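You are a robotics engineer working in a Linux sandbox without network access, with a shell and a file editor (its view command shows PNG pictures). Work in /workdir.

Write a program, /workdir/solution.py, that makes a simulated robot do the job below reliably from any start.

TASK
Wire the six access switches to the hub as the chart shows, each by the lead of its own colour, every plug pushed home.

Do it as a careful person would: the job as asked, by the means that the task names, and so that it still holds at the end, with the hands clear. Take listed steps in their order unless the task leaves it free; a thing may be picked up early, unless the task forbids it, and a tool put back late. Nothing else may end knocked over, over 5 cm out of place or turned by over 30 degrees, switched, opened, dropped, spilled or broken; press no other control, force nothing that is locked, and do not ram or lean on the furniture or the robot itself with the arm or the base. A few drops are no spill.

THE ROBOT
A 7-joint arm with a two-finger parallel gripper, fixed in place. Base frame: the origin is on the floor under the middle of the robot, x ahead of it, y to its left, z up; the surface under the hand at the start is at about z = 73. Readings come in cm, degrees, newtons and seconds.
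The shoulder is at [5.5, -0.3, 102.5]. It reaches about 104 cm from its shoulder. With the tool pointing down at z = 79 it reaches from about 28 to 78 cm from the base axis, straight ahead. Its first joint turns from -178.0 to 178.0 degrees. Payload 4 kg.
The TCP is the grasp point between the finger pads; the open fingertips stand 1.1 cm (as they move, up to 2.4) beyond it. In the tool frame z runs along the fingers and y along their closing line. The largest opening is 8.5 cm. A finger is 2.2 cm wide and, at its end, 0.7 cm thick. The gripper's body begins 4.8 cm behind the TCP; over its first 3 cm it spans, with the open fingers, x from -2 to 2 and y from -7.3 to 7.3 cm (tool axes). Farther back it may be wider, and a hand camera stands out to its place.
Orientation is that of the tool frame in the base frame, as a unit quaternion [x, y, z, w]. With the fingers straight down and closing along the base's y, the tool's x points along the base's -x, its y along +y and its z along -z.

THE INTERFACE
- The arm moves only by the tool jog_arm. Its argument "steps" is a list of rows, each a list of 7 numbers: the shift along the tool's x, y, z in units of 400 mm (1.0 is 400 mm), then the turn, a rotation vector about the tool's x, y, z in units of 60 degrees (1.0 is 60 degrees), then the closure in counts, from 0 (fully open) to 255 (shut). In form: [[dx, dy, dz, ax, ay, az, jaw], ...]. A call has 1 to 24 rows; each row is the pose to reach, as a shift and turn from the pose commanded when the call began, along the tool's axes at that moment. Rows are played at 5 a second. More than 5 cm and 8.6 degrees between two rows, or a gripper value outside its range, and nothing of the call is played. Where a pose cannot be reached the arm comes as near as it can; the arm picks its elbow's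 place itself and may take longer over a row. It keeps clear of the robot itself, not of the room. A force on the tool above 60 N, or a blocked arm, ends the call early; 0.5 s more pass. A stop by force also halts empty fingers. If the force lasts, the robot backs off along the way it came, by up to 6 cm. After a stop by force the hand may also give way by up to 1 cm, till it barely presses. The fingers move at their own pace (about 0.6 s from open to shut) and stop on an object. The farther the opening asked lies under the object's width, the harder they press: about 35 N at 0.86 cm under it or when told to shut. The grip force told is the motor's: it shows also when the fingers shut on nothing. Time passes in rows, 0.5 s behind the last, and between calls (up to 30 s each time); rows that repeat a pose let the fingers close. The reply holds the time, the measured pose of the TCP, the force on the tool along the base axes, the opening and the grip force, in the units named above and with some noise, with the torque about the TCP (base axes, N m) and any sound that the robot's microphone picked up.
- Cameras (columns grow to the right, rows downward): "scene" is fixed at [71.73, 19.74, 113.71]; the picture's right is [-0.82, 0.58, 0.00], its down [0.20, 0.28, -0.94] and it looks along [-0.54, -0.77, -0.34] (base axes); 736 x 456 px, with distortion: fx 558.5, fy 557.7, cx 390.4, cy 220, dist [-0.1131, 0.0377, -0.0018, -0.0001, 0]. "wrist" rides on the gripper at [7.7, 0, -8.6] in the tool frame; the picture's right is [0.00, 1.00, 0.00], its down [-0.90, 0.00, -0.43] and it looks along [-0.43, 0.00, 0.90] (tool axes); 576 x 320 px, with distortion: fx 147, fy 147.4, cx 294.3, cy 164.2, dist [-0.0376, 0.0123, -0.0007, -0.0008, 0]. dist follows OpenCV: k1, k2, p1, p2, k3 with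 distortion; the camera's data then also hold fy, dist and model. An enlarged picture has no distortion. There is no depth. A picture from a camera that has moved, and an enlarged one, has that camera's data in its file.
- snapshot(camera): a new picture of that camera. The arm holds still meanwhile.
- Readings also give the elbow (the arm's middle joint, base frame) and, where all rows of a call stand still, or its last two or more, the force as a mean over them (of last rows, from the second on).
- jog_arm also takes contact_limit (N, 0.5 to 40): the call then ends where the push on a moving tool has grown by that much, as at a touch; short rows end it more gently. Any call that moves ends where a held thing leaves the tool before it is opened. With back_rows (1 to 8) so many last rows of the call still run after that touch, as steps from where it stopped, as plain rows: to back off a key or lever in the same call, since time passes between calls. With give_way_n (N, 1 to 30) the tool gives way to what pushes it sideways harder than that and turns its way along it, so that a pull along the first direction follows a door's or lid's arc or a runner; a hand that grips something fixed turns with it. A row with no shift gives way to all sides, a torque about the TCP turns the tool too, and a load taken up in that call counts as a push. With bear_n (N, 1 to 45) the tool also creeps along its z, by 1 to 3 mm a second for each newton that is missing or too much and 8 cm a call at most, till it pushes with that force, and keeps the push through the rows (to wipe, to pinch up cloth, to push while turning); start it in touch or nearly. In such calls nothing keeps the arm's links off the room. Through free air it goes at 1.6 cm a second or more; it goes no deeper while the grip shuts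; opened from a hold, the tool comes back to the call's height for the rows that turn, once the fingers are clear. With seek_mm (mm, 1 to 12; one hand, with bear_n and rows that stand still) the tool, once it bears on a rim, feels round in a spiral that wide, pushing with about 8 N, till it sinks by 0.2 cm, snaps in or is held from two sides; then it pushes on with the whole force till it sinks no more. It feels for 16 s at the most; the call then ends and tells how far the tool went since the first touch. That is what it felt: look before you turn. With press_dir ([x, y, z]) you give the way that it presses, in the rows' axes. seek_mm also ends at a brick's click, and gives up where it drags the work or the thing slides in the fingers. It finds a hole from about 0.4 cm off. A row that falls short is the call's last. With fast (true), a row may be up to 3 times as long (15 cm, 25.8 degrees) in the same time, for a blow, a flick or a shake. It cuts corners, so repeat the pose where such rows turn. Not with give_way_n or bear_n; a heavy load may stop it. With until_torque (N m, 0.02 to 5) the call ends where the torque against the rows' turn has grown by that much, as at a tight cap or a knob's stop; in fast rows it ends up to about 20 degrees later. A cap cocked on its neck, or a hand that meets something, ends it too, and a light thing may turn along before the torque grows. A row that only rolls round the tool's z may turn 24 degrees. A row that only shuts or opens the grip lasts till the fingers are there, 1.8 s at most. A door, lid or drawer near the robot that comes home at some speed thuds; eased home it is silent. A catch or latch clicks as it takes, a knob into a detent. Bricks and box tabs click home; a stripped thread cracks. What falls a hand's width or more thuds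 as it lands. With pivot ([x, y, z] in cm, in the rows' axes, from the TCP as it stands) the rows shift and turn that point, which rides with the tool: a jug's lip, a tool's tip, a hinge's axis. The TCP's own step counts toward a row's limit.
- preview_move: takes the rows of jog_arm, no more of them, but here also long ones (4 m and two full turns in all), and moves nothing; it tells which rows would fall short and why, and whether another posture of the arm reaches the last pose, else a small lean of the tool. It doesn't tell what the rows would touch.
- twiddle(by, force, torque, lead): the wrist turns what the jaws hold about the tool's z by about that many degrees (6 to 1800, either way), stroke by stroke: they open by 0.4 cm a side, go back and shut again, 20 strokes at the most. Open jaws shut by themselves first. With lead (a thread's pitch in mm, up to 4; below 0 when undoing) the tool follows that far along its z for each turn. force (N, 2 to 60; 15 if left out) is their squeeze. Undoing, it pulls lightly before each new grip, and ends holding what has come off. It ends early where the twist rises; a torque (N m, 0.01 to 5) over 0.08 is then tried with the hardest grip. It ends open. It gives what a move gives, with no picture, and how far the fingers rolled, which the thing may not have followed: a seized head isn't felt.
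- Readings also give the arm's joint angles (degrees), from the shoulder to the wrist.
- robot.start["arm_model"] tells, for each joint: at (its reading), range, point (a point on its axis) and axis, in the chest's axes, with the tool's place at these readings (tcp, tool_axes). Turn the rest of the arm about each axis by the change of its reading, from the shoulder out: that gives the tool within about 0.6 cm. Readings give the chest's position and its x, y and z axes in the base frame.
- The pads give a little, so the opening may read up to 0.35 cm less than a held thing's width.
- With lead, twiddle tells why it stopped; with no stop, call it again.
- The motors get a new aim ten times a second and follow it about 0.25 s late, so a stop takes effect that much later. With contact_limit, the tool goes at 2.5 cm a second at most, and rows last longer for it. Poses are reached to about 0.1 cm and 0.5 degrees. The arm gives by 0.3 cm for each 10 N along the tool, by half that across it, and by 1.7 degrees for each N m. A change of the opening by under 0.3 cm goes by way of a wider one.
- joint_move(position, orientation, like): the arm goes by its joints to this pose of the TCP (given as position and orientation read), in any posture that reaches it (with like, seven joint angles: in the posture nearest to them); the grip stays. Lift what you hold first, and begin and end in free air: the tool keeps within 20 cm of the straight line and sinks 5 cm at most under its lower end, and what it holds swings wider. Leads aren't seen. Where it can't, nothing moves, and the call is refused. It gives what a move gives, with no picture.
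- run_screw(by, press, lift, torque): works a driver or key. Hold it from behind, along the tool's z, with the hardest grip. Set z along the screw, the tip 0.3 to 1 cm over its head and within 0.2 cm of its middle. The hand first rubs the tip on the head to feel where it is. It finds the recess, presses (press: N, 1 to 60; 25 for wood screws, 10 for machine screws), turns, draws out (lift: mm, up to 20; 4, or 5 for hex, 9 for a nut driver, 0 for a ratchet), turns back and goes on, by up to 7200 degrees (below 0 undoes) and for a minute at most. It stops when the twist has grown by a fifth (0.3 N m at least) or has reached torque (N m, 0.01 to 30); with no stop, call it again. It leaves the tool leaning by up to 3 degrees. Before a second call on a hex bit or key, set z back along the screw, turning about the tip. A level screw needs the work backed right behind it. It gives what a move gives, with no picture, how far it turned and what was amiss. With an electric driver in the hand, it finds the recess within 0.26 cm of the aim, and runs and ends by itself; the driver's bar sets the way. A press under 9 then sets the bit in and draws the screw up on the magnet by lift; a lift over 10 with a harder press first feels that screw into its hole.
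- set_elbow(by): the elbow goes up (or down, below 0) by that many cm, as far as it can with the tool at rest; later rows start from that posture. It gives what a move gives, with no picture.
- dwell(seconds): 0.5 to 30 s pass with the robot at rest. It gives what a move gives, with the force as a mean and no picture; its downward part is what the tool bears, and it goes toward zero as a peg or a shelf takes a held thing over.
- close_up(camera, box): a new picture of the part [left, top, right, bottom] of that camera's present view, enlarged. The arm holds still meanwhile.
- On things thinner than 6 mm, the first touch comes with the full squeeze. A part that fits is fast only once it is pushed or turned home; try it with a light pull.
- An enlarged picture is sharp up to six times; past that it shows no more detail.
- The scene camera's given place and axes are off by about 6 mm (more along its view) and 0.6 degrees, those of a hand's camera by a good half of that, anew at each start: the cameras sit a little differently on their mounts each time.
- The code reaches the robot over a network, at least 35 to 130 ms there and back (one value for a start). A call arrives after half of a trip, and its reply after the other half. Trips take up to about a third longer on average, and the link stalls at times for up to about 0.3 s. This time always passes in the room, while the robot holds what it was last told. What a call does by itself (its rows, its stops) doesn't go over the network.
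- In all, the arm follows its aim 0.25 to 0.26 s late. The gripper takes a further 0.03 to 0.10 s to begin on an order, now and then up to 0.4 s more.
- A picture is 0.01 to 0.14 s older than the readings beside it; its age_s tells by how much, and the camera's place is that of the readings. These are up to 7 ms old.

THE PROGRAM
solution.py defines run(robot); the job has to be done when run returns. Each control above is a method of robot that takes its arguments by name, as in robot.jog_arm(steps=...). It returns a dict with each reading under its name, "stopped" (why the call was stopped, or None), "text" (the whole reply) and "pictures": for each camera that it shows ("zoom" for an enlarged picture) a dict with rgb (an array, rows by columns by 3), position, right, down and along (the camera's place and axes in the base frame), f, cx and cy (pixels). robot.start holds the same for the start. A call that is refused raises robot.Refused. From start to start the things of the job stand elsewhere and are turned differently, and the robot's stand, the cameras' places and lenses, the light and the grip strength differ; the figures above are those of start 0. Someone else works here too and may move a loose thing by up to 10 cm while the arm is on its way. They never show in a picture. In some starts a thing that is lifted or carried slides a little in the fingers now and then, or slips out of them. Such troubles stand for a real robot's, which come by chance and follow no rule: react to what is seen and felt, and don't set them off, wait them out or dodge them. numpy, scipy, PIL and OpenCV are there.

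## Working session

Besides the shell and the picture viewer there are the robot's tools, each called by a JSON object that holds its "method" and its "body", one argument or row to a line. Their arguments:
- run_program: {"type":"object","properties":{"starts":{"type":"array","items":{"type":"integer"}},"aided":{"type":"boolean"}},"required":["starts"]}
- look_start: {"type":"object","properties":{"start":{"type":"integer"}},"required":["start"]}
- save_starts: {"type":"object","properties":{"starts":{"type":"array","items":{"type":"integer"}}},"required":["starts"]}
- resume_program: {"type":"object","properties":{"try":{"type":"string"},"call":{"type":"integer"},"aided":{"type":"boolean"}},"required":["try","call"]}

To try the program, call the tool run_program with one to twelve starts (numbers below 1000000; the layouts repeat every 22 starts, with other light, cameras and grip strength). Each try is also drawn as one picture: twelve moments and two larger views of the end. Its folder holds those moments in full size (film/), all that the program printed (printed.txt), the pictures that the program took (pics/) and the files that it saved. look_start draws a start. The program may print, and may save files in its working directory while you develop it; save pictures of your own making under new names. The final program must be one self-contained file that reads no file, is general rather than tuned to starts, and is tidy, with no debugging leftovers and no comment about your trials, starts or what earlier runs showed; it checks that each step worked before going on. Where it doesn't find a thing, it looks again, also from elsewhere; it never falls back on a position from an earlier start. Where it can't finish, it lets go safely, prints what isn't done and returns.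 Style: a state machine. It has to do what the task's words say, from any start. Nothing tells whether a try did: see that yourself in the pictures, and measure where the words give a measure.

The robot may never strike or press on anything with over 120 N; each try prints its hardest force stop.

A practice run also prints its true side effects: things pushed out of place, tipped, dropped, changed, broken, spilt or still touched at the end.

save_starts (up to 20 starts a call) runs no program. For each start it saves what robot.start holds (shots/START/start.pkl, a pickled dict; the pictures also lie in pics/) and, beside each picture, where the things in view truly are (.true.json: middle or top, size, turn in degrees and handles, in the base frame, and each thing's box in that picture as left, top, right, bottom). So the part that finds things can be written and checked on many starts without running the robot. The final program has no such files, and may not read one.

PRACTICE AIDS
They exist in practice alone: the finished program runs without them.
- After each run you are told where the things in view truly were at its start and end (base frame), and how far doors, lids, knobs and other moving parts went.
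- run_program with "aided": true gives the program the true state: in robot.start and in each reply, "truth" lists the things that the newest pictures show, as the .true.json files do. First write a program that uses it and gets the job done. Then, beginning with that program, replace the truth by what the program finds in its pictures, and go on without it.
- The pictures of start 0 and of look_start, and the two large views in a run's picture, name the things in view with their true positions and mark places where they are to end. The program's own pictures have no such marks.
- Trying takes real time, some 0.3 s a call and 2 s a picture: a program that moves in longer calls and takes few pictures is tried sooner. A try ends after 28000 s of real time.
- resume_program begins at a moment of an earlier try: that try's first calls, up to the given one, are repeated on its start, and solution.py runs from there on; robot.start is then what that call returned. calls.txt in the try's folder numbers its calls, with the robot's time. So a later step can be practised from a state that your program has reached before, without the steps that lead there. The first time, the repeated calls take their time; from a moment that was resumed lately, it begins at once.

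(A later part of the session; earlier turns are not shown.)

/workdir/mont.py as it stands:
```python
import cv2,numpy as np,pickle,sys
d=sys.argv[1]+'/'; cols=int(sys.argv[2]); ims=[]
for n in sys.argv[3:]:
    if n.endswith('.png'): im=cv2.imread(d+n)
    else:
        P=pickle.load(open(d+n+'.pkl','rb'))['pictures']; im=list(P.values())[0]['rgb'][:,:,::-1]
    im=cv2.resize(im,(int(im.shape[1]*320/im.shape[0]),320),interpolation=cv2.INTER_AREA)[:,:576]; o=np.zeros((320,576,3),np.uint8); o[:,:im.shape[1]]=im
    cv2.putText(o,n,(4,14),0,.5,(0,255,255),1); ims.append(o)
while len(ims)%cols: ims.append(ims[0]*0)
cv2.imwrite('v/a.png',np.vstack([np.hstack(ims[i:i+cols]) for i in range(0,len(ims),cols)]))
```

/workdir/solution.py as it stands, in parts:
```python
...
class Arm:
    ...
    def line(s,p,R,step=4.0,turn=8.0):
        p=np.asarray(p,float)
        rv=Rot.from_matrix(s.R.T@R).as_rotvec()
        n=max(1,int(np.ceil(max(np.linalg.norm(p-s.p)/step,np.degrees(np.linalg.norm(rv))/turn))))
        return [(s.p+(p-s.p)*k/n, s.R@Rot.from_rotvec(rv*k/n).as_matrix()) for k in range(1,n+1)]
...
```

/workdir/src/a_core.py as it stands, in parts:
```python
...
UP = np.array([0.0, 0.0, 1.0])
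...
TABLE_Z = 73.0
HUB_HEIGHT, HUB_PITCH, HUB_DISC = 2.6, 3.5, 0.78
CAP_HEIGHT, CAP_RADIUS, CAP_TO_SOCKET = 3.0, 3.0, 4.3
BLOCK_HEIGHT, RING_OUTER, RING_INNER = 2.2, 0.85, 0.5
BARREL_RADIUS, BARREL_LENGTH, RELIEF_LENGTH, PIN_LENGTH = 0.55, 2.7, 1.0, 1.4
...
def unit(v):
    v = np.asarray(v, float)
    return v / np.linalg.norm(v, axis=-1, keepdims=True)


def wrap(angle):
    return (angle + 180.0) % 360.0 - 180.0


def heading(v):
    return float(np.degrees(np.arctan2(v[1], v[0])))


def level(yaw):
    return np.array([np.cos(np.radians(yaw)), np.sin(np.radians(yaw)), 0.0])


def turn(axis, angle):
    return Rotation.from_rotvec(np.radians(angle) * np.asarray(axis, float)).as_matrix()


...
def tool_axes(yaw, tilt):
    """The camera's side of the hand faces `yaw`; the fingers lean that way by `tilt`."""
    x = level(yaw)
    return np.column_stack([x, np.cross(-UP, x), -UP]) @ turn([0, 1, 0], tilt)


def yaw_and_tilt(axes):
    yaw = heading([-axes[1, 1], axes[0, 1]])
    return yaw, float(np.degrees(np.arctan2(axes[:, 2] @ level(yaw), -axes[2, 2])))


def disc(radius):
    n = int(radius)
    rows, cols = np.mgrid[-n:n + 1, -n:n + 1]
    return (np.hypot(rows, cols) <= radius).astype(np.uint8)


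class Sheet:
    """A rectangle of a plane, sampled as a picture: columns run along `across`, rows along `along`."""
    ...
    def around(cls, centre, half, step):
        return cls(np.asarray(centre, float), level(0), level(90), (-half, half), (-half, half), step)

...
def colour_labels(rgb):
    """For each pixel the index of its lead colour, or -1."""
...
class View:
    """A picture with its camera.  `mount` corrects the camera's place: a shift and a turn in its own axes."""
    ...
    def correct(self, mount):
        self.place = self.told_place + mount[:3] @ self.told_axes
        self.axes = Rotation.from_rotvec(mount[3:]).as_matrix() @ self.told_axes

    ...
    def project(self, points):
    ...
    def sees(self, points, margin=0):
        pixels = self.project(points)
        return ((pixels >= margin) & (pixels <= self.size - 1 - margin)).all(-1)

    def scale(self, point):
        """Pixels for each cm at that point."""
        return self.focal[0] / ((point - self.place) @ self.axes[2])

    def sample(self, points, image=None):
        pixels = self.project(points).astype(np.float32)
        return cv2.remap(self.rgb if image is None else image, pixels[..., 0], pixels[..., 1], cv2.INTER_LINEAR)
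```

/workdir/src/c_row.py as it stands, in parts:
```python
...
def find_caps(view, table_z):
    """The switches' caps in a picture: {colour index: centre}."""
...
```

```bash
cd /workdir; cat > src/b_arm.py <<'EOF'
# ---------------------------------------------------------------- the arm

@dataclass
class Pose:
    """A pose of the TCP.  The yaw is not wrapped, so it also says which way round the wrist turns."""
    place: np.ndarray
    yaw: float
    tilt: float

    @property
    def axes(self):
        return tool_axes(self.yaw, self.tilt)

    def shifted(self, by):
        return Pose(self.place + by, self.yaw, self.tilt)

    def towards(self, other, share):
        return Pose(self.place + share * (other.place - self.place),
                    self.yaw + share * (other.yaw - self.yaw), self.tilt + share * (other.tilt - self.tilt))

    def to_base(self, points):
        return self.place + np.asarray(points) @ self.axes.T

    def to_tool(self, points):
        return (np.asarray(points) - self.place) @ self.axes


def path_through(poses, step, twist):
    """Poses along a route, at most `step` cm and `twist` degrees apart; the first is left out."""
    path = []
    for a, b in zip(poses, poses[1:]):
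        need = max(np.linalg.norm(b.place - a.place) / step, np.hypot(b.yaw - a.yaw, b.tilt - a.tilt) / twist)
        count = max(1, int(np.ceil(need)))
        path += [a.towards(b, k / count) for k in range(1, count + 1)]
    return path


class Arm:
    """Moves the hand and takes the hand camera's pictures."""

    def __init__(self, robot):
        self.robot = robot
        self.mount = np.zeros(6)
        self.heard = ""
        self.shoulder = np.array(robot.start["chest position"]) + [robot.start["arm_model"]["point"][0][0], 0, 0]
        self.pose = None
        self.note(robot.start)
        self.jaw = self.counts(self.width)
        self.wide = View(robot.start["pictures"]["wrist"])
        self.lens_place = self.axes.T @ (self.wide.told_place - self.pose.place)
        self.lens_axes = self.wide.told_axes @ self.axes

    def note(self, reply):
        place = np.array(reply["position"], float)
        self.axes = Rotation.from_quat(reply["orientation"]).as_matrix()
        yaw, tilt = yaw_and_tilt(self.axes)
        self.joints = np.array(reply["joint angles"], float)
        near = self.bearing(place) + self.joints[6]
        self.pose = Pose(place, near + wrap(yaw - near), tilt)
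        self.width = reply["grip_width"]
        self.force = np.array(reply.get("mean force", reply["contact_force"]), float)
        self.elbow = np.array(reply["elbow"], float)
        self.heard += " ".join(line for line in reply["text"].splitlines() if line.startswith("heard"))
        return reply

    @staticmethod
    def counts(width):
        return float(np.clip(255 * (1 - width / 8.5), 0, 255))

    def bearing(self, place):
        return heading(place - self.shoulder)

    def facing(self, place, yaw, tilt):
        """The pose with this yaw that keeps the last joint nearest the middle of its range."""
        out = self.bearing(place)
        return Pose(np.asarray(place, float), out + wrap(yaw - out), tilt)

    def rows(self, poses):
        rows = []
        for pose in poses:
            shift = self.axes.T @ (pose.place - self.pose.place) / 40
            spin = Rotation.from_matrix(self.axes.T @ pose.axes).as_rotvec(degrees=True) / 60
            rows.append([*map(float, shift), *map(float, spin), self.jaw])
        return rows

    def can_follow(self, *route):
        poses = path_through([self.pose, *route], 25, 35)
        if len(poses) > 24:
            poses = path_through([self.pose, *route], 60, 70)
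        try:
            return "would fall short" not in self.robot.preview_move(steps=self.rows(poses))["text"]
        except self.robot.Refused:
            return False

    def go(self, *route, step=4.0, twist=8.0, limit=None):
        """Follows a route; True if the hand got to its end.  With `limit` it stops at a push of that many N."""
        path = path_through([self.pose, *route], step, twist)
        options = {} if limit is None else {"contact_limit": limit}
        while path:
            part, path = path[:20], path[20:]
            reply = self.note(self.robot.jog_arm(steps=self.rows(part), **options))
            if reply["stopped"] or not self.is_at(part[-1], 0.7, 3.0):
                return False
        return True

    def is_at(self, pose, distance, angle):
        twist = np.degrees(Rotation.from_matrix(self.axes.T @ pose.axes).magnitude())
        return np.linalg.norm(pose.place - self.pose.place) <= distance and twist <= angle

    def grip(self, width):
        self.jaw = self.counts(width)
        self.note(self.robot.jog_arm(steps=[[0.0] * 6 + [self.jaw]] * 2))

    def raise_elbow(self):
        try:
            self.note(self.robot.set_elbow(by=30))
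        except self.robot.Refused:
            pass

    def aimed_at(self, target, yaw, tilt, distance, above_axis=12.0):
        """The pose from which the camera sees `target` that far off, a little above its axis and the fingers."""
        sight = unit(self.lens_axes[2] - np.tan(np.radians(above_axis)) * self.lens_axes[1])
        return self.facing(target - tool_axes(yaw, tilt) @ (self.lens_place + distance * sight), yaw, tilt)

    def snapshot(self):
        return View(self.robot.snapshot(camera="wrist")["pictures"]["wrist"], self.mount)

    def close_up(self, points):
        """An enlarged picture that holds these points."""
        self.wide.told_place = self.pose.place + self.axes @ self.lens_place
        self.wide.told_axes = self.lens_axes @ self.axes.T
        self.wide.correct(self.mount)
        return View(zoom_on(self.robot, "wrist", self.wide, points), self.mount)


def zoom_on(robot, camera, wide, points):
    pixels = wide.project(points)
    low, high = pixels.min(0), pixels.max(0)
    half = wide.size / 2 * np.clip(np.max((high - low) / wide.size), 1 / 6, 1)
    middle = np.clip((low + high) / 2, half, wide.size - half)
    box = [int(round(edge)) for edge in (*(middle - half), *(middle + half))]
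    return robot.close_up(camera=camera, box=box)["pictures"]["zoom"]


def box_around(points, margin):
    """Points that span the given ones and a margin on the level."""
    return np.concatenate([np.atleast_2d(points) + margin * level(yaw) for yaw in range(0, 360, 45)])
EOF
cat >> src/c_row.py <<'EOF'


def socket_contrast(flat, colour):
    """What stands out at a socket: darkness on the hub (colour None), colourfulness on a switch."""
    flat = flat.astype(np.float32)
    if colour is None:
        return -flat.mean(2)
    return flat.max(2) - flat.min(2)


def socket_response(view, sheet, colour):
    """How much each place of the sheet looks like the middle of a socket."""
    grid = sheet.grid()
    flat = view.sample(grid)
    outer, inner = (HUB_DISC, -1.0) if colour is None else (RING_OUTER, RING_INNER)
    half = int(round((outer + 0.3) / sheet.step))
    radius = np.hypot(*np.mgrid[-half:half + 1, -half:half + 1]) * sheet.step
    pattern = np.clip(np.minimum(outer - radius, radius - inner) / sheet.step, -1, 1).astype(np.float32)
    contrast = socket_contrast(flat, colour)
    response = np.pad(cv2.matchTemplate(contrast, pattern, cv2.TM_CCOEFF_NORMED), half)
    response[cv2.erode(view.sees(grid).astype(np.uint8), disc(half)) == 0] = 0
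    if colour is not None:
        own = cv2.blur((colour_labels(flat) == colour).astype(np.float32), (2 * half, 2 * half))
        response[own < 0.08] = 0
    return response, contrast


def find_socket(view, guess, colour, search):
    """The middle of the socket near `guess`, on the level of `guess`, or None."""
    sheet = Sheet.around(guess, search + 1.3, 0.04)
    response, contrast = socket_response(view, sheet, colour)
    row, col = np.unravel_index(response.argmax(), response.shape)
    if response[row, col] < 0.45:
        return None
    middle = np.array([col, row], float)
    spokes = np.array([level(yaw)[:2] for yaw in np.arange(0, 360, 7.5)])
    radii = ((HUB_DISC if colour is None else RING_OUTER) + np.arange(-0.2, 0.201, 0.01)) / sheet.step
    design = np.column_stack([spokes, np.ones(len(spokes))])
    for _ in range(2):
        places = middle + spokes[:, None] * radii[:, None]
        drop = np.maximum(-np.diff(map_coordinates(contrast, [places[..., 1], places[..., 0]], order=1)), 0) ** 3
        edge = drop @ (radii[1:] + radii[:-1]) / 2 / (drop.sum(1) + 1e-9)
        fit = least_squares(lambda x: design @ x - edge, [0, 0, radii.mean()], loss="cauchy", f_scale=0.3)
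        middle += fit.x[:2]
    return sheet.point(*middle) if np.mean(np.abs(fit.fun) < 0.6) > 0.6 else None


def find_hub(view, middle, across):
    """Rough places of the six hub sockets, in order along `across`, or None."""
    best, sockets = 0.4, None
    for skew in (-3, -1.5, 0, 1.5, 3):
        axis = turn(UP, skew) @ across
        sheet = Sheet(middle, axis, np.cross(UP, axis), (-16, 16), (-6, 6), HUB_PITCH / 35)
        response = cv2.dilate(socket_response(view, sheet, None)[0], np.ones((3, 7), np.uint8))
        width = response.shape[1] - 5 * 35
        total = np.mean([response[:, 35 * k:35 * k + width] for k in range(6)], 0)
        row, col = np.unravel_index(cv2.blur(total, (5, 3)).argmax(), total.shape)
        if total[row, col] > best:
            best, sockets = total[row, col], sheet.point(col + 35 * np.arange(6), np.full(6, row))
    return sockets


class Bench:
    """The sockets: 0 to 5 are the hub's, in the order of their numbers; 6 to 11 the switches', by colour."""

    def __init__(self, sockets, caps):
        self.sockets = np.array(sockets, float)
        self.caps = np.array(caps, float)
        self.sightings = []

    @property
    def table_z(self):
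        return self.sockets[0, 2] - HUB_HEIGHT

    @property
    def across(self):
        return unit(self.sockets[5] - self.sockets[0])

    @property
    def away(self):
        return np.cross(UP, self.across)

    @property
    def origin(self):
        return self.sockets[:6].mean(0) - HUB_HEIGHT * UP

    def point(self, across, away, up=0.0):
        return self.origin + across * self.across + away * self.away + up * UP

    def local(self, points):
        return (np.asarray(points) - self.origin) @ np.column_stack([self.across, self.away, UP])

    def look(self, view, search):
        """Notes every socket that this picture shows well."""
        for index, socket in enumerate(self.sockets):
            if view.sees(socket, 15) and view.scale(socket) > 11 and unit(view.place - socket)[2] > 0.6:
                found = find_socket(view, socket, None if index < 6 else index - 6, search)
                if found is not None:
                    self.sightings.append((index, view, view.project(found)))

    def adjust(self, mount):
        """Fits the sockets and the camera's mount to all sightings; returns the mount and the misses in cm."""
        def unpack(x):
            hub = x[6:9] + np.outer(np.arange(6) - 2.5, HUB_PITCH * level(x[9]))
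            return np.vstack([hub, np.column_stack([x[11:].reshape(6, 2), np.full(6, x[8] + x[10])])])

        def misses(x):
            sockets = unpack(x)
            for view in {view for _, view, _ in self.sightings}:
                view.correct(x[:6])
            return np.array([(view.project(sockets[i]) - pixel) / view.scale(sockets[i])
                             for i, view, pixel in self.sightings])

        step_down = BLOCK_HEIGHT - HUB_HEIGHT
        start = np.r_[mount, self.sockets[:6].mean(0), heading(self.across), step_down, self.sockets[6:, :2].ravel()]
        expected = np.r_[np.zeros(6), start[6:]]
        spread = np.r_[[0.4] * 3, [0.008] * 3, [3.0] * 4, 0.3, [3.0] * 12]
        fit = least_squares(lambda x: np.r_[misses(x).ravel() / 0.015, 0.7 * (x - expected) / spread], start,
                            loss="soft_l1", f_scale=2.0, x_scale=spread)
        self.sockets = unpack(fit.x)
        return fit.x[:6], np.linalg.norm(misses(fit.x), axis=1)
EOF
cat > src/x_collect.py <<'EOF'
import time
def run(robot):
    np.set_printoptions(precision=3,suppress=True,linewidth=200)
    arm=Arm(robot); t0=time.time()
    print(arm.lens_place,arm.lens_axes.ravel())
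    scene=View(robot.start['pictures']['scene'])
    caps=find_caps(scene,TABLE_Z); P=np.array(list(caps.values())); mid=P.mean(0)
    U=np.linalg.svd(P-mid)[2][0]; V=np.cross(UP,U)
    if V@(mid-arm.shoulder)<0: U,V=-U,-V
    arm.go(Pose(arm.pose.place*[1,1,0]+[0,0,106],arm.pose.yaw,0))
    print(arm.go(arm.aimed_at(mid,heading(V),10,38)),arm.joints); t=time.time(); arm.raise_elbow(); print(arm.joints,arm.elbow,time.time()-t)
    caps=find_caps(arm.snapshot(),TABLE_Z); print(len(caps)); P=np.array([caps[k] for k in range(6)]); mid=P.mean(0)
    U=np.linalg.svd(P-mid)[2][0]; V=np.cross(UP,U)
    if V@(mid-arm.shoulder)<0: U,V=-U,-V
    arm.go(arm.aimed_at(mid,heading(V),10,33))
    hub=find_hub(arm.close_up(box_around([mid-12*U,mid+12*U],5)),mid*[1,1,0]+[0,0,TABLE_Z+HUB_HEIGHT],U)
    sw={}
    for side in (-1,1):
        ks=[k for k in range(6) if side*((P[k]-mid)@U)>0]
        v=arm.close_up(box_around(P[ks],7))
        for k in ks: sw[k]=find_socket(v,P[k]+(BLOCK_HEIGHT-CAP_HEIGHT)*UP,k,6)
    print(hub,sw)
    b=Bench(np.vstack([hub,[sw[k] for k in range(6)]]),P)
    order=np.argsort(b.local(b.sockets)[:,0]); groups=[order[:3],order[3:9],order[9:]]
    for g,yaw,tilt in ((0,0,0),(0,70,15),(1,80,-10),(1,0,-12),(2,10,0),(2,-75,15),(1,-90,30)):
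        pose=arm.aimed_at(b.sockets[groups[g]].mean(0),heading(V)+yaw,tilt,23)
        ok=arm.can_follow(pose); t=time.time()
        print(g,yaw,ok,pose.place,ok and arm.go(pose,pose),arm.joints,time.time()-t)
        n=len(b.sightings); t=time.time()
        b.look(arm.close_up(box_around(b.sockets[groups[g]],2)),1.2)
        print([s[0] for s in b.sightings[n:]],time.time()-t)
    t=time.time(); arm.mount,m=b.adjust(arm.mount); print(arm.mount[:3],np.degrees(arm.mount[3:]),m,time.time()-t)
    print('sockets',b.sockets.tolist()); print('mount',arm.mount.tolist()); print(b.local(b.sockets),b.local(P),b.table_z)
    for u,v in ((-14,6),(0,24),(14,6)):
        R=tool_axes(heading(V),5); pose=arm.facing(b.point(u,v,35)-R@arm.lens_place,heading(V),5)
        print(arm.can_follow(pose),arm.go(pose),arm.joints)
        arm.snapshot()
        for s in (-1,1): arm.close_up([b.point(s*x,y) for x in (-3,40) for y in (-5,33)])
    pose=arm.aimed_at(b.point(0,38,13),heading(V),55,38); print(arm.can_follow(pose),arm.go(pose),arm.joints)
    arm.snapshot(); arm.close_up([b.point(x,y,z) for x in (-25,25) for y,z in ((30,0),(46,27))])
    zoom_on(robot,'scene',scene,[b.point(x,y,z) for x in (-25,25) for y,z in ((30,0),(46,27))])
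    zoom_on(robot,'scene',scene,box_around(b.caps[0],6)); zoom_on(robot,'scene',scene,box_around(b.caps[5],6))
    print(time.time()-t0)
EOF
cat src/a_core.py src/b_arm.py src/c_row.py src/x_collect.py > solution.py
```

```text
(no output)
```

{"method": "run_program", "body": {
  "starts": [0,5,15,2]
}}

```text
start 0: the program ran to its end; ended at 36 s after 51 calls; force stops 0; side effects: none; picture: runs/008_start0/film.png
truly, at the start (base frame, cm): red lead middle [34.8, -52.7, 73.3]; red plug middle [51.7, -36.5, 73.5], turned 94.0 degrees; red plug middle [18.0, -68.9, 73.5], turned 115.0 degrees; yellow lead middle [37.9, -63.2, 73.3]; yellow plug middle [53.5, -45.8, 73.5], turned -42.0 degrees; yellow plug middle [22.1, -80.4, 73.5], turned 135.0 degrees; green lead middle [25.3, -55.2, 73.3]; green plug middle [42.0, -39.2, 73.5], turned -53.0 degrees; green plug middle [11.2, -73.7, 73.5], turned 102.0 degrees; blue lead middle [16.4, -61.4, 73.4]; blue plug middle [35.7, -48.6, 73.5], turned -66.0 degrees; blue plug middle [-1.0, -76.9, 73.5], turned 133.0 degrees; orange lead middle [28.6, -44.9, 73.3]; orange plug middle [45.0, -28.3, 73.5], turned 58.0 degrees; orange plug middle [12.3, -61.7, 73.5], turned 126.0 degrees; purple lead middle [41.9, -56.9, 73.3]
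truly, at the end (base frame, cm): red lead middle [34.8, -52.7, 73.3]; red plug middle [51.7, -36.5, 73.5], turned 94.0 degrees; red plug middle [18.0, -68.9, 73.5], turned 115.0 degrees; yellow lead middle [37.9, -63.2, 73.3]; yellow plug middle [53.5, -45.8, 73.5], turned -42.0 degrees; yellow plug middle [22.1, -80.4, 73.5], turned 135.0 degrees; green lead middle [25.3, -55.2, 73.3]; green plug middle [42.0, -39.2, 73.5], turned -53.0 degrees; green plug middle [11.2, -73.7, 73.5], turned 102.0 degrees; blue lead middle [16.4, -61.4, 73.4]; blue plug middle [35.7, -48.6, 73.5], turned -66.0 degrees; blue plug middle [-1.0, -76.9, 73.5], turned 133.0 degrees; orange lead middle [28.6, -44.9, 73.3]; orange plug middle [45.0, -28.3, 73.5], turned 58.0 degrees; orange plug middle [12.3, -61.7, 73.5], turned 126.0 degrees; purple lead middle [41.9, -56.9, 73.3]
.2  57.1  73.3] 0.8621749877929688
[0, 1, 2, 3, 4, 5] 0.6213102340698242
1 0 True [ 19.991 -43.921  89.58 ] True [-79.7  38.1 -17.6  84.2  15.7  71.2  12.6] 1.086191177368164
[0, 1, 2, 3, 4, 5] 0.8989841938018799
2 10 True [  3.023 -60.295  88.987] True [-102.3   49.6  -21.3   62.1   16.8   71.2   47.6] 0.95558762550354
[7, 10, 11] 0.6620726585388184
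2 -75 True [  7.901 -56.552  87.903] True [-79.2  35.6   6.9  91.3   6.9  41.  -40.5] 1.3541991710662842
[7, 10, 11] 1.0919833183288574
1 -90 True [ 25.959 -37.18   86.354] True [ -17.6   34.2   32.9  112.9   19.5   38.9 -104.8] 0.8951859474182129
[0, 1, 2, 3, 4, 5] 0.7768309116363525
[ 0.148  0.224 -0.933] [-0.434  0.032 -0.524] [0.014 0.015 0.009 0.014 0.015 0.01  0.014 0.013 0.011 0.009 0.008 0.011 0.019 0.027 0.03  0.028 0.023 0.013 0.025 0.022 0.031 0.024 0.025 0.025 0.017 0.017 0.016 0.019 0.022 0.027] 0.5286369323730469
sockets [[25.99898114190154, -37.72480917015518, 75.66908626812412], [23.497031410894976, -40.17230739150615, 75.66908626812412], [20.99508167988841, -42.61980561285713, 75.66908626812412], [18.49313194888185, -45.0673038342081, 75.66908626812412], [15.991182217875284, -47.51480205555907, 75.66908626812412], [13.489232486868719, -49.96230027691004, 75.66908626812412], [43.61632837340148, -23.56897210461166, 75.05467722661228], [4.872328002608537, -62.206833956462724, 75.05467722661228], [38.09035357227726, -28.974749628753152, 75.05467722661228], [32.56593505313837, -34.38153491813292, 75.05467722661228], [10.38954309464954, -56.80673939651614, 75.05467722661228], [-0.6497898545198795, -67.61335240296854, 75.05467722661228]]
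mount [0.14781851352453074, 0.2238724040394986, -0.93275857512114, -0.007574506119454953, 0.00056694821291598, -0.0091478325305762]
[[ -8.75    0.      2.6  ]
 [ -5.25   -0.      2.6  ]
 [ -1.75    0.      2.6  ]
 [  1.75   -0.      2.6  ]
 [  5.25    0.      2.6  ]
 [  8.75   -0.      2.6  ]
 [-31.243   2.2     1.986]
 [ 23.472   2.727   1.986]
 [-23.512   2.2     1.986]
 [-15.782   2.202   1.986]
 [ 15.752   2.725   1.986]
 [ 31.2     2.731   1.986]] [[-29.917  -2.145   2.931]
 [ 22.223  -1.656   2.931]
 [-22.853  -2.046   2.931]
 [-15.725  -2.031   2.931]
 [ 14.801  -1.95    2.931]
 [ 29.118  -1.686   2.931]] 73.06908626812412
True True [-69.9  14.3 -17.1 102.2   4.   59.3   6.6]
True True [-72.3  42.9 -12.8  55.4   7.2  78.1  16.5]
True True [-97.4  30.6 -14.1  76.9   4.   69.1  38.8]
True True [-120.3   31.5  -57.9  111.3  -32.     1.3   65.3]
40.79277539253235

start 5: the program ran to its end; ended at 40 s after 52 calls; force stops 0; side effects: none; picture: runs/008_start5/film.png
truly, at the start (base frame, cm): red lead middle [41.6, -27.8, 73.7]; red plug middle [50.7, -7.7, 73.6], turned 143.0 degrees; red plug middle [43.7, -49.8, 73.5], turned 18.0 degrees; yellow lead middle [63.1, -14.7, 73.3]; yellow plug middle [62.2, 8.6, 73.5], turned 2.0 degrees; yellow plug middle [63.8, -38.1, 73.5], turned -179.0 degrees; green lead middle [44.6, -18.3, 74.2]; green plug middle [53.5, 2.6, 73.5], turned 172.0 degrees; green plug middle [29.9, -35.4, 74.1], turned -128.0 degrees; blue lead middle [53.4, -28.0, 73.3]; blue plug middle [53.4, -4.6, 73.5], turned 169.0 degrees; blue plug middle [53.4, -51.3, 73.5], turned 9.0 degrees; orange lead middle [47.3, -18.9, 73.4]; orange plug middle [46.6, 4.1, 73.5], turned -10.0 degrees; orange plug middle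 [49.3, -41.9, 73.5], turned 176.0 degrees; purple lead middle [58.1, -30.4, 73.3]
truly, at the end (base frame, cm): red lead middle [41.6, -27.8, 73.7]; red plug middle [50.7, -7.7, 73.6], turned 143.0 degrees; red plug middle [43.7, -49.8, 73.5], turned 18.0 degrees; yellow lead middle [63.1, -14.7, 73.3]; yellow plug middle [62.2, 8.6, 73.5], turned 2.0 degrees; yellow plug middle [63.8, -38.1, 73.5], turned -179.0 degrees; green lead middle [44.6, -18.3, 74.2]; green plug middle [53.5, 2.6, 73.5], turned 172.0 degrees; green plug middle [29.9, -35.4, 74.1], turned -128.0 degrees; blue lead middle [53.4, -28.0, 73.3]; blue plug middle [53.4, -4.6, 73.5], turned 169.0 degrees; blue plug middle [53.4, -51.3, 73.5], turned 9.0 degrees; orange lead middle [47.3, -18.9, 73.4]; orange plug middle [46.6, 4.1, 73.5], turned -10.0 degrees; orange plug middle [49.3, -41.9, 73.5], turned 176.0 degrees; purple lead middle [58.1, -30.4, 73.3]
.1  35.   49.6  77.2] 0.8497743606567383
[0, 1, 2, 3, 4, 5] 0.7729299068450928
1 0 True [ 35.477 -21.888  89.579] True [-48.6  27.8 -24.3 105.2  18.9  61.3  15.3] 1.7736830711364746
[0, 1, 2, 3, 4, 5] 0.6638929843902588
2 10 True [ 35.037 -45.433  88.994] True [-73.   42.3 -27.5  79.1  20.2  63.6  52.5] 0.9851720333099365
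[7, 10, 11] 1.3805763721466064
2 -75 True [ 35.855 -39.414  87.919] True [-46.6  27.6   3.1 106.6   9.1  32.5 -33. ] 1.3609564304351807
[7, 10, 11] 0.9594008922576904
1 -90 True [ 34.914 -12.993  86.376] True [  34.    24.5   37.6  134.4   33.3   29.4 -118.5] 1.0246126651763916
[0, 1, 2, 3, 4, 5] 0.9513387680053711
[ 0.101 -0.053 -1.167] [ 0.349 -0.006  0.158] [0.012 0.005 0.004 0.011 0.005 0.004 0.005 0.008 0.012 0.009 0.007 0.001 0.018 0.012 0.009 0.008 0.007 0.005 0.008 0.004 0.009 0.007 0.003 0.008 0.008 0.005 0.007 0.007 0.005 0.007] 0.46323657035827637
sockets [[34.94466102499908, -13.216244625529768, 75.58895492329114], [34.95518077811318, -16.71622881617898, 75.58895492329114], [34.965700531227284, -20.21621300682819, 75.58895492329114], [34.97622028434138, -23.716197197477406, 75.58895492329114], [34.98674003745548, -27.216181388126618, 75.58895492329114], [34.997259790569586, -30.71616557877583, 75.58895492329114], [37.44802948970573, 9.266253220067917, 74.9420788665734], [37.45511757108017, -45.478127398199376, 74.9420788665734], [37.47246394126963, 1.5293969231059552, 74.9420788665734], [37.497744532771975, -6.219608002175521, 74.9420788665734], [37.43069169832014, -37.741116824949245, 74.9420788665734], [37.47993202371008, -53.218850203205264, 74.9420788665734]]
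mount [0.10056859089728833, -0.05331856354828821, -1.166500090747714, 0.0060845822904261075, -0.00010660503104148842, 0.002750490385132695]
[[ -8.75    0.      2.6  ]
 [ -5.25    0.      2.6  ]
 [ -1.75    0.      2.6  ]
 [  1.75   -0.      2.6  ]
 [  5.25   -0.      2.6  ]
 [  8.75   -0.      2.6  ]
 [-31.225   2.571   1.953]
 [ 23.519   2.413   1.953]
 [-23.488   2.572   1.953]
 [-15.739   2.574   1.953]
 [ 15.782   2.412   1.953]
 [ 31.26    2.415   1.953]] [[-29.321  -1.583   3.011]
 [ 22.354  -1.663   3.011]
 [-22.121  -1.604   3.011]
 [-15.146  -1.7     3.011]
 [ 15.303  -1.792   3.011]
 [ 29.509  -1.7     3.011]] 72.98895492329115
True True [ 27.9  -3.6  43.7 121.    1.3  56.9  15.2]
True True [  0.7  31.4  45.8  83.5 -26.6  71.5  48. ]
True True [-22.7  25.6  47.7  92.9 -25.3  69.3  76.5]
True True [-31.7  10.   20.  127.3 -90.3  42.2 123. ]
40.61871933937073

start 15: the program ran to its end; ended at 39 s after 51 calls; force stops 0; side effects: none; picture: runs/008_start15/film.png
truly, at the start (base frame, cm): red lead middle [38.7, -20.3, 74.3]; red plug middle [55.7, -31.0, 73.5], turned -86.0 degrees; red plug middle [30.4, -2.2, 68.8], turned 51.0 degrees; yellow lead middle [28.1, -62.2, 73.3]; yellow plug middle [45.6, -46.7, 73.5], turned -48.0 degrees; yellow plug middle [10.5, -77.5, 73.5], turned 131.0 degrees; green lead middle [18.3, -46.2, 74.6]; green plug middle [14.5, -26.6, 73.9], turned 32.0 degrees; green plug middle [7.4, -65.0, 73.5], turned 138.0 degrees; blue lead middle [26.6, -55.4, 73.3]; blue plug middle [38.9, -36.1, 73.5], turned 156.0 degrees; blue plug middle [10.6, -72.3, 73.5], turned 90.0 degrees; orange lead middle [31.7, -38.5, 73.3]; orange plug middle [46.5, -20.4, 73.5], turned 131.0 degrees; orange plug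 middle [16.9, -56.5, 73.5], turned 129.0 degrees; purple lead middle [32.7, -47.1, 73.5]
truly, at the end (base frame, cm): red lead middle [38.7, -20.3, 74.3]; red plug middle [55.7, -31.0, 73.5], turned -86.0 degrees; red plug middle [30.4, -2.2, 68.8], turned 51.0 degrees; yellow lead middle [28.1, -62.2, 73.3]; yellow plug middle [45.6, -46.7, 73.5], turned -48.0 degrees; yellow plug middle [10.5, -77.5, 73.5], turned 131.0 degrees; green lead middle [18.3, -46.2, 74.6]; green plug middle [14.5, -26.6, 73.9], turned 32.0 degrees; green plug middle [7.4, -65.0, 73.5], turned 138.0 degrees; blue lead middle [26.6, -55.4, 73.3]; blue plug middle [38.9, -36.1, 73.5], turned 156.0 degrees; blue plug middle [10.6, -72.3, 73.5], turned 90.0 degrees; orange lead middle [31.7, -38.5, 73.3]; orange plug middle [46.5, -20.4, 73.5], turned 131.0 degrees; orange plug middle [16.9, -56.5, 73.5], turned 129.0 degrees; purple lead middle [32.7, -47.1, 73.5]
12.1   8.6  45.8  92.1] 0.8373000621795654
[0, 1, 2, 3, 4, 5] 0.7253620624542236
1 0 True [ 20.238 -36.757  89.614] True [-47.4  30.5  27.2  99.7  -8.8  63.7  32.4] 1.4978885650634766
[0, 1, 2, 3, 4, 5] 0.7015650272369385
2 10 True [  3.423 -53.109  89.015] True [-80.2  38.5  21.5  82.7 -15.   61.5  69.8] 0.9126803874969482
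[7, 10, 11] 1.068955421447754
2 -75 True [  8.32 -49.28  87.92] True [-48.9  35.3  49.2 106.3 -30.1  39.   -8.4] 1.3809823989868164
[7, 10, 11] 0.7118945121765137
1 -90 True [ 26.214 -29.924  86.358] True [ 16.6  50.9  77.5 121.5 -29.5  42.6 -61. ] 1.056884765625
[0, 1, 2, 3, 4, 5] 1.451411485671997
[ 0.419 -0.014 -1.125] [ 0.14  -0.019 -0.19 ] [0.015 0.016 0.012 0.015 0.016 0.012 0.01  0.006 0.005 0.01  0.013 0.011 0.008 0.006 0.003 0.004 0.007 0.012 0.007 0.011 0.008 0.007 0.011 0.008 0.004 0.006 0.006 0.007 0.01  0.011] 0.49757957458496094
sockets [[25.924159900673203, -30.625473538806553, 75.53304039875178], [23.44986741477883, -33.10092838473823, 75.53304039875178], [20.97557492888446, -35.57638323066992, 75.53304039875178], [18.501282442990085, -38.0518380766016, 75.53304039875178], [16.026989957095715, -40.527292922533285, 75.53304039875178], [13.552697471201343, -43.002747768464964, 75.53304039875178], [43.56895836733688, -16.536281181737973, 74.9932838753244], [4.888190128629622, -55.22927542015898, 74.9932838753244], [38.1253122473369, -21.982735519295343, 74.9932838753244], [32.67781532939713, -27.432979245412298, 74.9932838753244], [10.331491583059252, -49.781474485101604, 74.9932838753244], [-0.5570205020888316, -60.675115395550264, 74.9932838753244]]
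mount [0.4188122718622524, -0.013748596274280774, -1.1251793233032936, 0.0024504792011585826, -0.00033510208622059207, -0.0033085589293734693]
[[ -8.75    0.      2.6  ]
 [ -5.25   -0.      2.6  ]
 [ -1.75    0.      2.6  ]
 [  1.75   -0.      2.6  ]
 [  5.25    0.      2.6  ]
 [  8.75    0.      2.6  ]
 [-31.189   2.519   2.06 ]
 [ 23.523   2.515   2.06 ]
 [-23.488   2.52    2.06 ]
 [-15.782   2.52    2.06 ]
 [ 15.822   2.514   2.06 ]
 [ 31.224   2.514   2.06 ]] [[-30.064  -1.713   3.067]
 [ 21.548  -1.598   3.067]
 [-22.893  -1.8     3.067]
 [-15.999  -1.801   3.067]
 [ 14.548  -1.702   3.067]
 [ 28.655  -1.6     3.067]] 72.93304039875179
True True [  4.5   8.7  62.  113.4 -10.1  58.   16.9]
True True [-36.   38.5  51.6  74.8 -33.1  77.   42. ]
True True [-53.   26.7  53.7  93.5 -27.8  69.4  68.2]
True True [ -47.9   13.6   35.1  125.4 -103.1   35.5  122.7]
42.2637825012207

start 2: the program ran to its end; ended at 37 s after 51 calls; force stops 0; side effects: none; picture: runs/008_start2/film.png
truly, at the start (base frame, cm): red lead middle [26.3, -53.9, 73.3]; red plug middle [43.1, -37.7, 73.5], turned 110.0 degrees; red plug middle [9.6, -70.3, 73.5], turned 119.0 degrees; yellow lead middle [27.8, -67.7, 73.3]; yellow plug middle [43.1, -50.1, 73.5], turned -40.0 degrees; yellow plug middle [12.8, -85.4, 73.5], turned 140.0 degrees; green lead middle [21.2, -48.5, 73.4]; green plug middle [35.4, -30.2, 73.5], turned -45.0 degrees; green plug middle [9.1, -68.4, 73.5], turned 147.0 degrees; blue lead middle [8.8, -63.2, 73.8]; blue plug middle [23.8, -71.6, 73.9], turned 11.0 degrees; blue plug middle [-7.6, -74.6, 73.5], turned -37.0 degrees; orange lead middle [22.8, -52.1, 73.3]; orange plug middle [39.9, -36.3, 73.5], turned 54.0 degrees; orange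 plug middle [5.6, -68.0, 73.5], turned 124.0 degrees; purple lead middle [28.2, -57.5, 73.3]
truly, at the end (base frame, cm): red lead middle [26.3, -53.9, 73.3]; red plug middle [43.1, -37.7, 73.5], turned 110.0 degrees; red plug middle [9.6, -70.3, 73.5], turned 119.0 degrees; yellow lead middle [27.8, -67.7, 73.3]; yellow plug middle [43.1, -50.1, 73.5], turned -40.0 degrees; yellow plug middle [12.8, -85.4, 73.5], turned 140.0 degrees; green lead middle [21.2, -48.5, 73.4]; green plug middle [35.4, -30.2, 73.5], turned -45.0 degrees; green plug middle [9.1, -68.4, 73.5], turned 147.0 degrees; blue lead middle [8.8, -63.2, 73.8]; blue plug middle [23.8, -71.6, 73.9], turned 11.0 degrees; blue plug middle [-7.6, -74.6, 73.5], turned -37.0 degrees; orange lead middle [22.8, -52.1, 73.3]; orange plug middle [39.9, -36.3, 73.5], turned 54.0 degrees; orange plug middle [5.6, -68.0, 73.5], turned 124.0 degrees; purple lead middle [28.2, -57.5, 73.3]
.4  13.3  48.6 105.8] 0.7453131675720215
[0, 1, 2, 3, 4, 5] 0.7723138332366943
1 0 True [  9.724 -47.783  89.594] True [-71.4  38.   16.4  83.   -2.5  69.2  41.2] 1.2644922733306885
[0, 1, 2, 3, 4, 5] 1.172689437866211
2 10 True [ -7.321 -64.051  89.018] True [-98.5  55.7  10.2  46.1  -8.6  78.9  70.7] 0.9397225379943848
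[7, 10, 11] 0.7841696739196777
2 -75 True [ -2.545 -60.273  87.953] True [-76.2  42.4  32.7  83.6 -22.5  46.3  -7.5] 1.0789616107940674
[7, 10, 11] 1.1340422630310059
1 -90 True [ 15.61  -40.969  86.419] True [-12.8  41.5  63.6 121.2 -18.3  26.6 -54.4] 1.060840129852295
[0, 1, 2, 3, 4, 5] 0.7520232200622559
[ 0.146  0.368 -0.912] [-0.268 -0.073  0.274] [0.012 0.013 0.016 0.013 0.013 0.018 0.024 0.019 0.016 0.013 0.008 0.006 0.028 0.023 0.018 0.015 0.014 0.013 0.012 0.011 0.013 0.012 0.011 0.013 0.002 0.002 0.004 0.006 0.007 0.009] 0.30394482612609863
sockets [[15.39986713546162, -41.27747175749271, 75.52574474974469], [12.921694196337743, -43.74904188269534, 75.52574474974469], [10.443521257213865, -46.22061200789796, 75.52574474974469], [7.965348318089989, -48.692182133100594, 75.52574474974469], [5.487175378966111, -51.16375225830322, 75.52574474974469], [3.0090024398422344, -53.635322383505844, 75.52574474974469], [33.03924587308036, -27.20645913350529, 75.1291105197267], [-5.586209472540826, -65.86044760384425, 75.1291105197267], [27.61317627735149, -32.61263374083338, 75.1291105197267], [22.18474439410106, -38.02213179697221, 75.1291105197267], [-0.16473865661328158, -60.450814858369604, 75.1291105197267], [-11.011389876937388, -71.26993843571076, 75.1291105197267]]
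mount [0.14647119112760262, 0.36759481143781425, -0.9119548139480176, -0.004684901231419677, -0.0012825990952253746, 0.004784946365504702]
[[ -8.75   -0.      2.6  ]
 [ -5.25   -0.      2.6  ]
 [ -1.75   -0.      2.6  ]
 [  1.75   -0.      2.6  ]
 [  5.25   -0.      2.6  ]
 [  8.75   -0.      2.6  ]
 [-31.176   2.493   2.203]
 [ 23.469   2.586   2.203]
 [-23.516   2.489   2.203]
 [-15.853   2.486   2.203]
 [ 15.81    2.585   2.203]
 [ 31.13    2.585   2.203]] [[-30.44   -1.71    3.074]
 [ 21.575  -1.725   3.074]
 [-23.228  -1.7     3.074]
 [-16.121  -1.797   3.074]
 [ 14.426  -1.968   3.074]
 [ 28.533  -2.056   3.074]] 72.9257447497447
True True [-48.3  12.4  30.7 105.9 -10.4  59.7  37.9]
True True [-65.   43.4  27.7  56.3 -22.   80.7  42.8]
True True [-85.5  37.8  28.4  66.8 -22.3  77.6  67.7]
True True [-100.7   23.4   -7.2  106.7  -78.2   36.9  111.5]
41.17532825469971
```

```bash
cd /workdir; cat > dev.py <<'EOF'
import json,glob,re,pickle,time,os,sys
for f in sorted(glob.glob('/workdir/src/[a-w]_*.py')): exec(compile(open(f).read(),f,'exec'))
np.set_printoptions(precision=3,suppress=True,linewidth=200)
def load(f,mount=None):
    d=json.load(open(f[:-4]+'.json')); d['rgb']=cv2.imread(f)[:,:,::-1].copy(); v=View(d,mount); v.name=os.path.basename(f); return v
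def pics(run,mount=None): return [load(f,mount) for f in sorted(glob.glob(f'/workdir/runs/{run}/pics/*.png'),key=lambda f:int(os.path.basename(f).split('_')[0]))]
def printed(run,key):
    for l in open(f'/workdir/runs/{run}/printed.txt'):
        if l.startswith(key+' '): return np.array(eval(l[len(key)+1:]))
def save(im,n='a'): cv2.imwrite(f'/workdir/v/{n}.png',np.ascontiguousarray(im[:,:,::-1]))
EOF
cat > t4.py <<'EOF'
exec(open('dev.py').read())
for s in (0,5,15,2):
    run=f'008_start{s}'; m=printed(run,'mount'); b=Bench(printed(run,'sockets'),np.zeros((6,3)))
    vs=[v for v in pics(run,m) if 'zoom' in v.name and v.size[0]==576]
    for v in vs:
        for index, socket in enumerate(b.sockets):
            if v.sees(socket, 12) and v.scale(socket) > 7 and unit(v.place - socket)[2] > 0.55:
                f=find_socket(v,socket,None if index<6 else index-6,1.0)
                if f is not None: b.sightings.append((index,v,v.project(f)))
    def res(x):
        S=x[6:].reshape(12,3)
        for v in vs: v.correct(x[:6])
        return np.ravel([v.project(S[i])-p for i,v,p in b.sightings])
    r=least_squares(res,np.r_[m,b.sockets.ravel()],loss='soft_l1',f_scale=.3); b.sockets=r.x[6:].reshape(12,3)
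    print(s,len(b.sightings),r.x[:3],np.degrees(r.x[3:6]),np.std(r.fun),heading(b.away),b.sockets[:6,2].mean()); print(b.local(b.sockets).T)
print([(v.name,round(v.focal[0])) for v in pics(run)])
EOF
python3 t4.py
```

```text
0 59 [ 0.118  0.053 -0.233] [-0.413 -0.17   0.085] 0.24451898760889337 -45.02862200646423 75.61046812995613
[[ -8.504  -5.107  -1.71    1.693   5.097   8.501 -31.019  23.499 -23.503 -15.996  16.009  30.979]
 [ -0.      0.001   0.002  -0.001  -0.001  -0.      2.457   2.509   2.467   2.472   2.498   2.521]
 [  2.617   2.612   2.605   2.594   2.588   2.585   1.986   2.077   2.015   2.036   2.057   2.106]]
5 60 [ 0.134 -0.179 -0.493] [ 0.326  0.13  -0.004] 0.13735251335629742 0.006735688618118195 75.59165657977842
[[ -8.494  -5.094  -1.694   1.705   5.102   8.5   -31.     23.5   -23.48  -15.971  16.011  30.983]
 [ -0.      0.001  -0.001   0.001   0.     -0.      2.501   2.501   2.502   2.502   2.5     2.503]
 [  2.586   2.591   2.595   2.604   2.61    2.615   1.978   2.053   1.999   2.02    2.039   2.067]]
15 60 [ 0.369 -0.164 -0.479] [ 0.177 -0.101 -0.182] 0.15125867688215502 -44.97201793564132 75.54418314151796
[[ -8.508  -5.109  -1.708   1.697   5.103   8.51  -30.99   23.506 -23.485 -15.983  16.014  30.994]
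 [ -0.      0.001   0.001  -0.001  -0.001  -0.      2.506   2.507   2.511   2.51    2.503   2.511]
 [  2.61    2.607   2.601   2.596   2.594   2.592   1.996   2.044   2.026   2.04    2.029   2.069]]
2 59 [ 0.045  0.275 -0.327] [-0.348 -0.317  0.397] 0.20265211932368815 -44.85853637853749 75.55193843026768
[[ -8.517  -5.107  -1.699   1.709   5.117   8.529 -31.043  23.471 -23.493 -15.97   16.009  30.903]
 [ -0.002  -0.      0.002   0.002   0.     -0.002   2.537   2.491   2.54    2.537   2.488   2.496]
 [  2.576   2.591   2.601   2.608   2.612   2.612   1.926   2.24    1.992   2.051   2.179   2.317]]
[('000_scene.png', 583), ('000_wrist.png', 147), ('005_wrist.png', 147), ('007_zoom.png', 541), ('008_zoom.png', 656), ('009_zoom.png', 656), ('013_zoom.png', 685), ('016_zoom.png', 392), ('019_zoom.png', 328), ('023_zoom.png', 604), ('026_zoom.png', 686), ('030_zoom.png', 380), ('033_zoom.png', 336), ('037_wrist.png', 147), ('038_zoom.png', 201), ('039_zoom.png', 147), ('042_wrist.png', 147), ('043_zoom.png', 310), ('044_zoom.png', 308), ('047_wrist.png', 147), ('048_zoom.png', 155), ('049_zoom.png', 207), ('053_wrist.png', 147), ('054_zoom.png', 345), ('055_zoom.png', 1247), ('056_zoom.png', 3337), ('057_zoom.png', 3427)]
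```

```bash
cd /workdir; sed -i 's/HUB_HEIGHT, HUB_PITCH, HUB_DISC = 2.6, 3.5, 0.78/HUB_HEIGHT, HUB_PITCH, HUB_DISC = 2.6, 3.4, 0.76/; s/BLOCK_HEIGHT, RING_OUTER, RING_INNER = 2.2,/BLOCK_HEIGHT, RING_OUTER, RING_INNER = 2.0,/' src/a_core.py; python3 mont.py runs/008_start2 3 037_wrist.png 038_zoom.png 039_zoom.png 042_wrist.png 043_zoom.png 044_zoom.png 053_wrist.png 054_zoom.png 055_zoom.png 056_zoom.png 057_zoom.png 005_wrist.png
```

```text
[ WARN:0@0.010] global loadsave.cpp:275 findDecoder imread_('runs/008_start2/037_wrist.png'): can't open/read file: check file path/integrity
Traceback (most recent call last):
  File "/workdir/mont.py", line 7, in <module>
    im=cv2.resize(im,(int(im.shape[1]*320/im.shape[0]),320),interpolation=cv2.INTER_AREA)[:,:576]; o=np.zeros((320,576,3),np.uint8); o[:,:im.shape[1]]=im
                          ^^^^^^^^
AttributeError: 'NoneType' object has no attribute 'shape'
```

View /workdir/v/a.png

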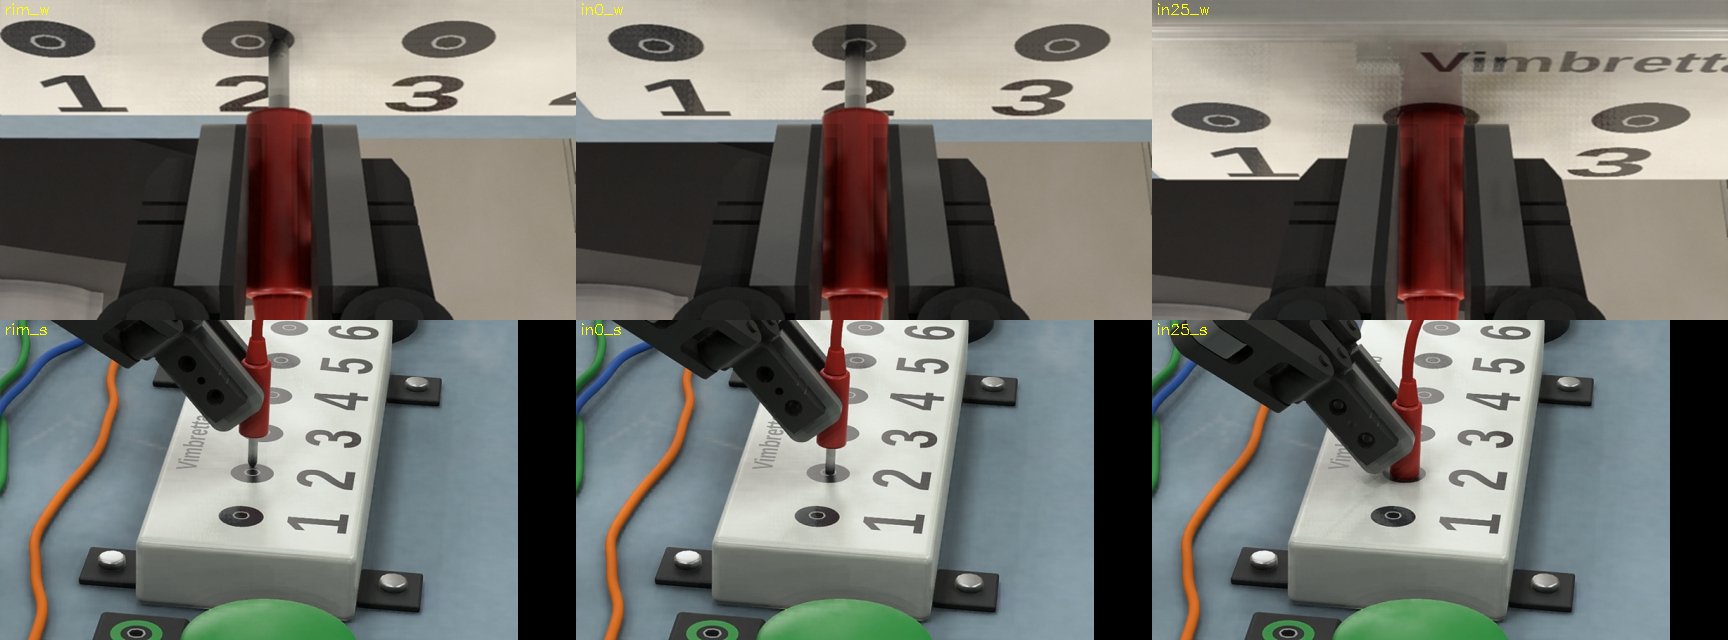

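```bash
cd /workdir; python3 mont.py runs/008_start2/pics 3 037_wrist.png 038_zoom.png 043_zoom.png 053_wrist.png 054_zoom.png 055_zoom.png 056_zoom.png 057_zoom.png 005_wrist.png && echo ok
```

```text
ok
```

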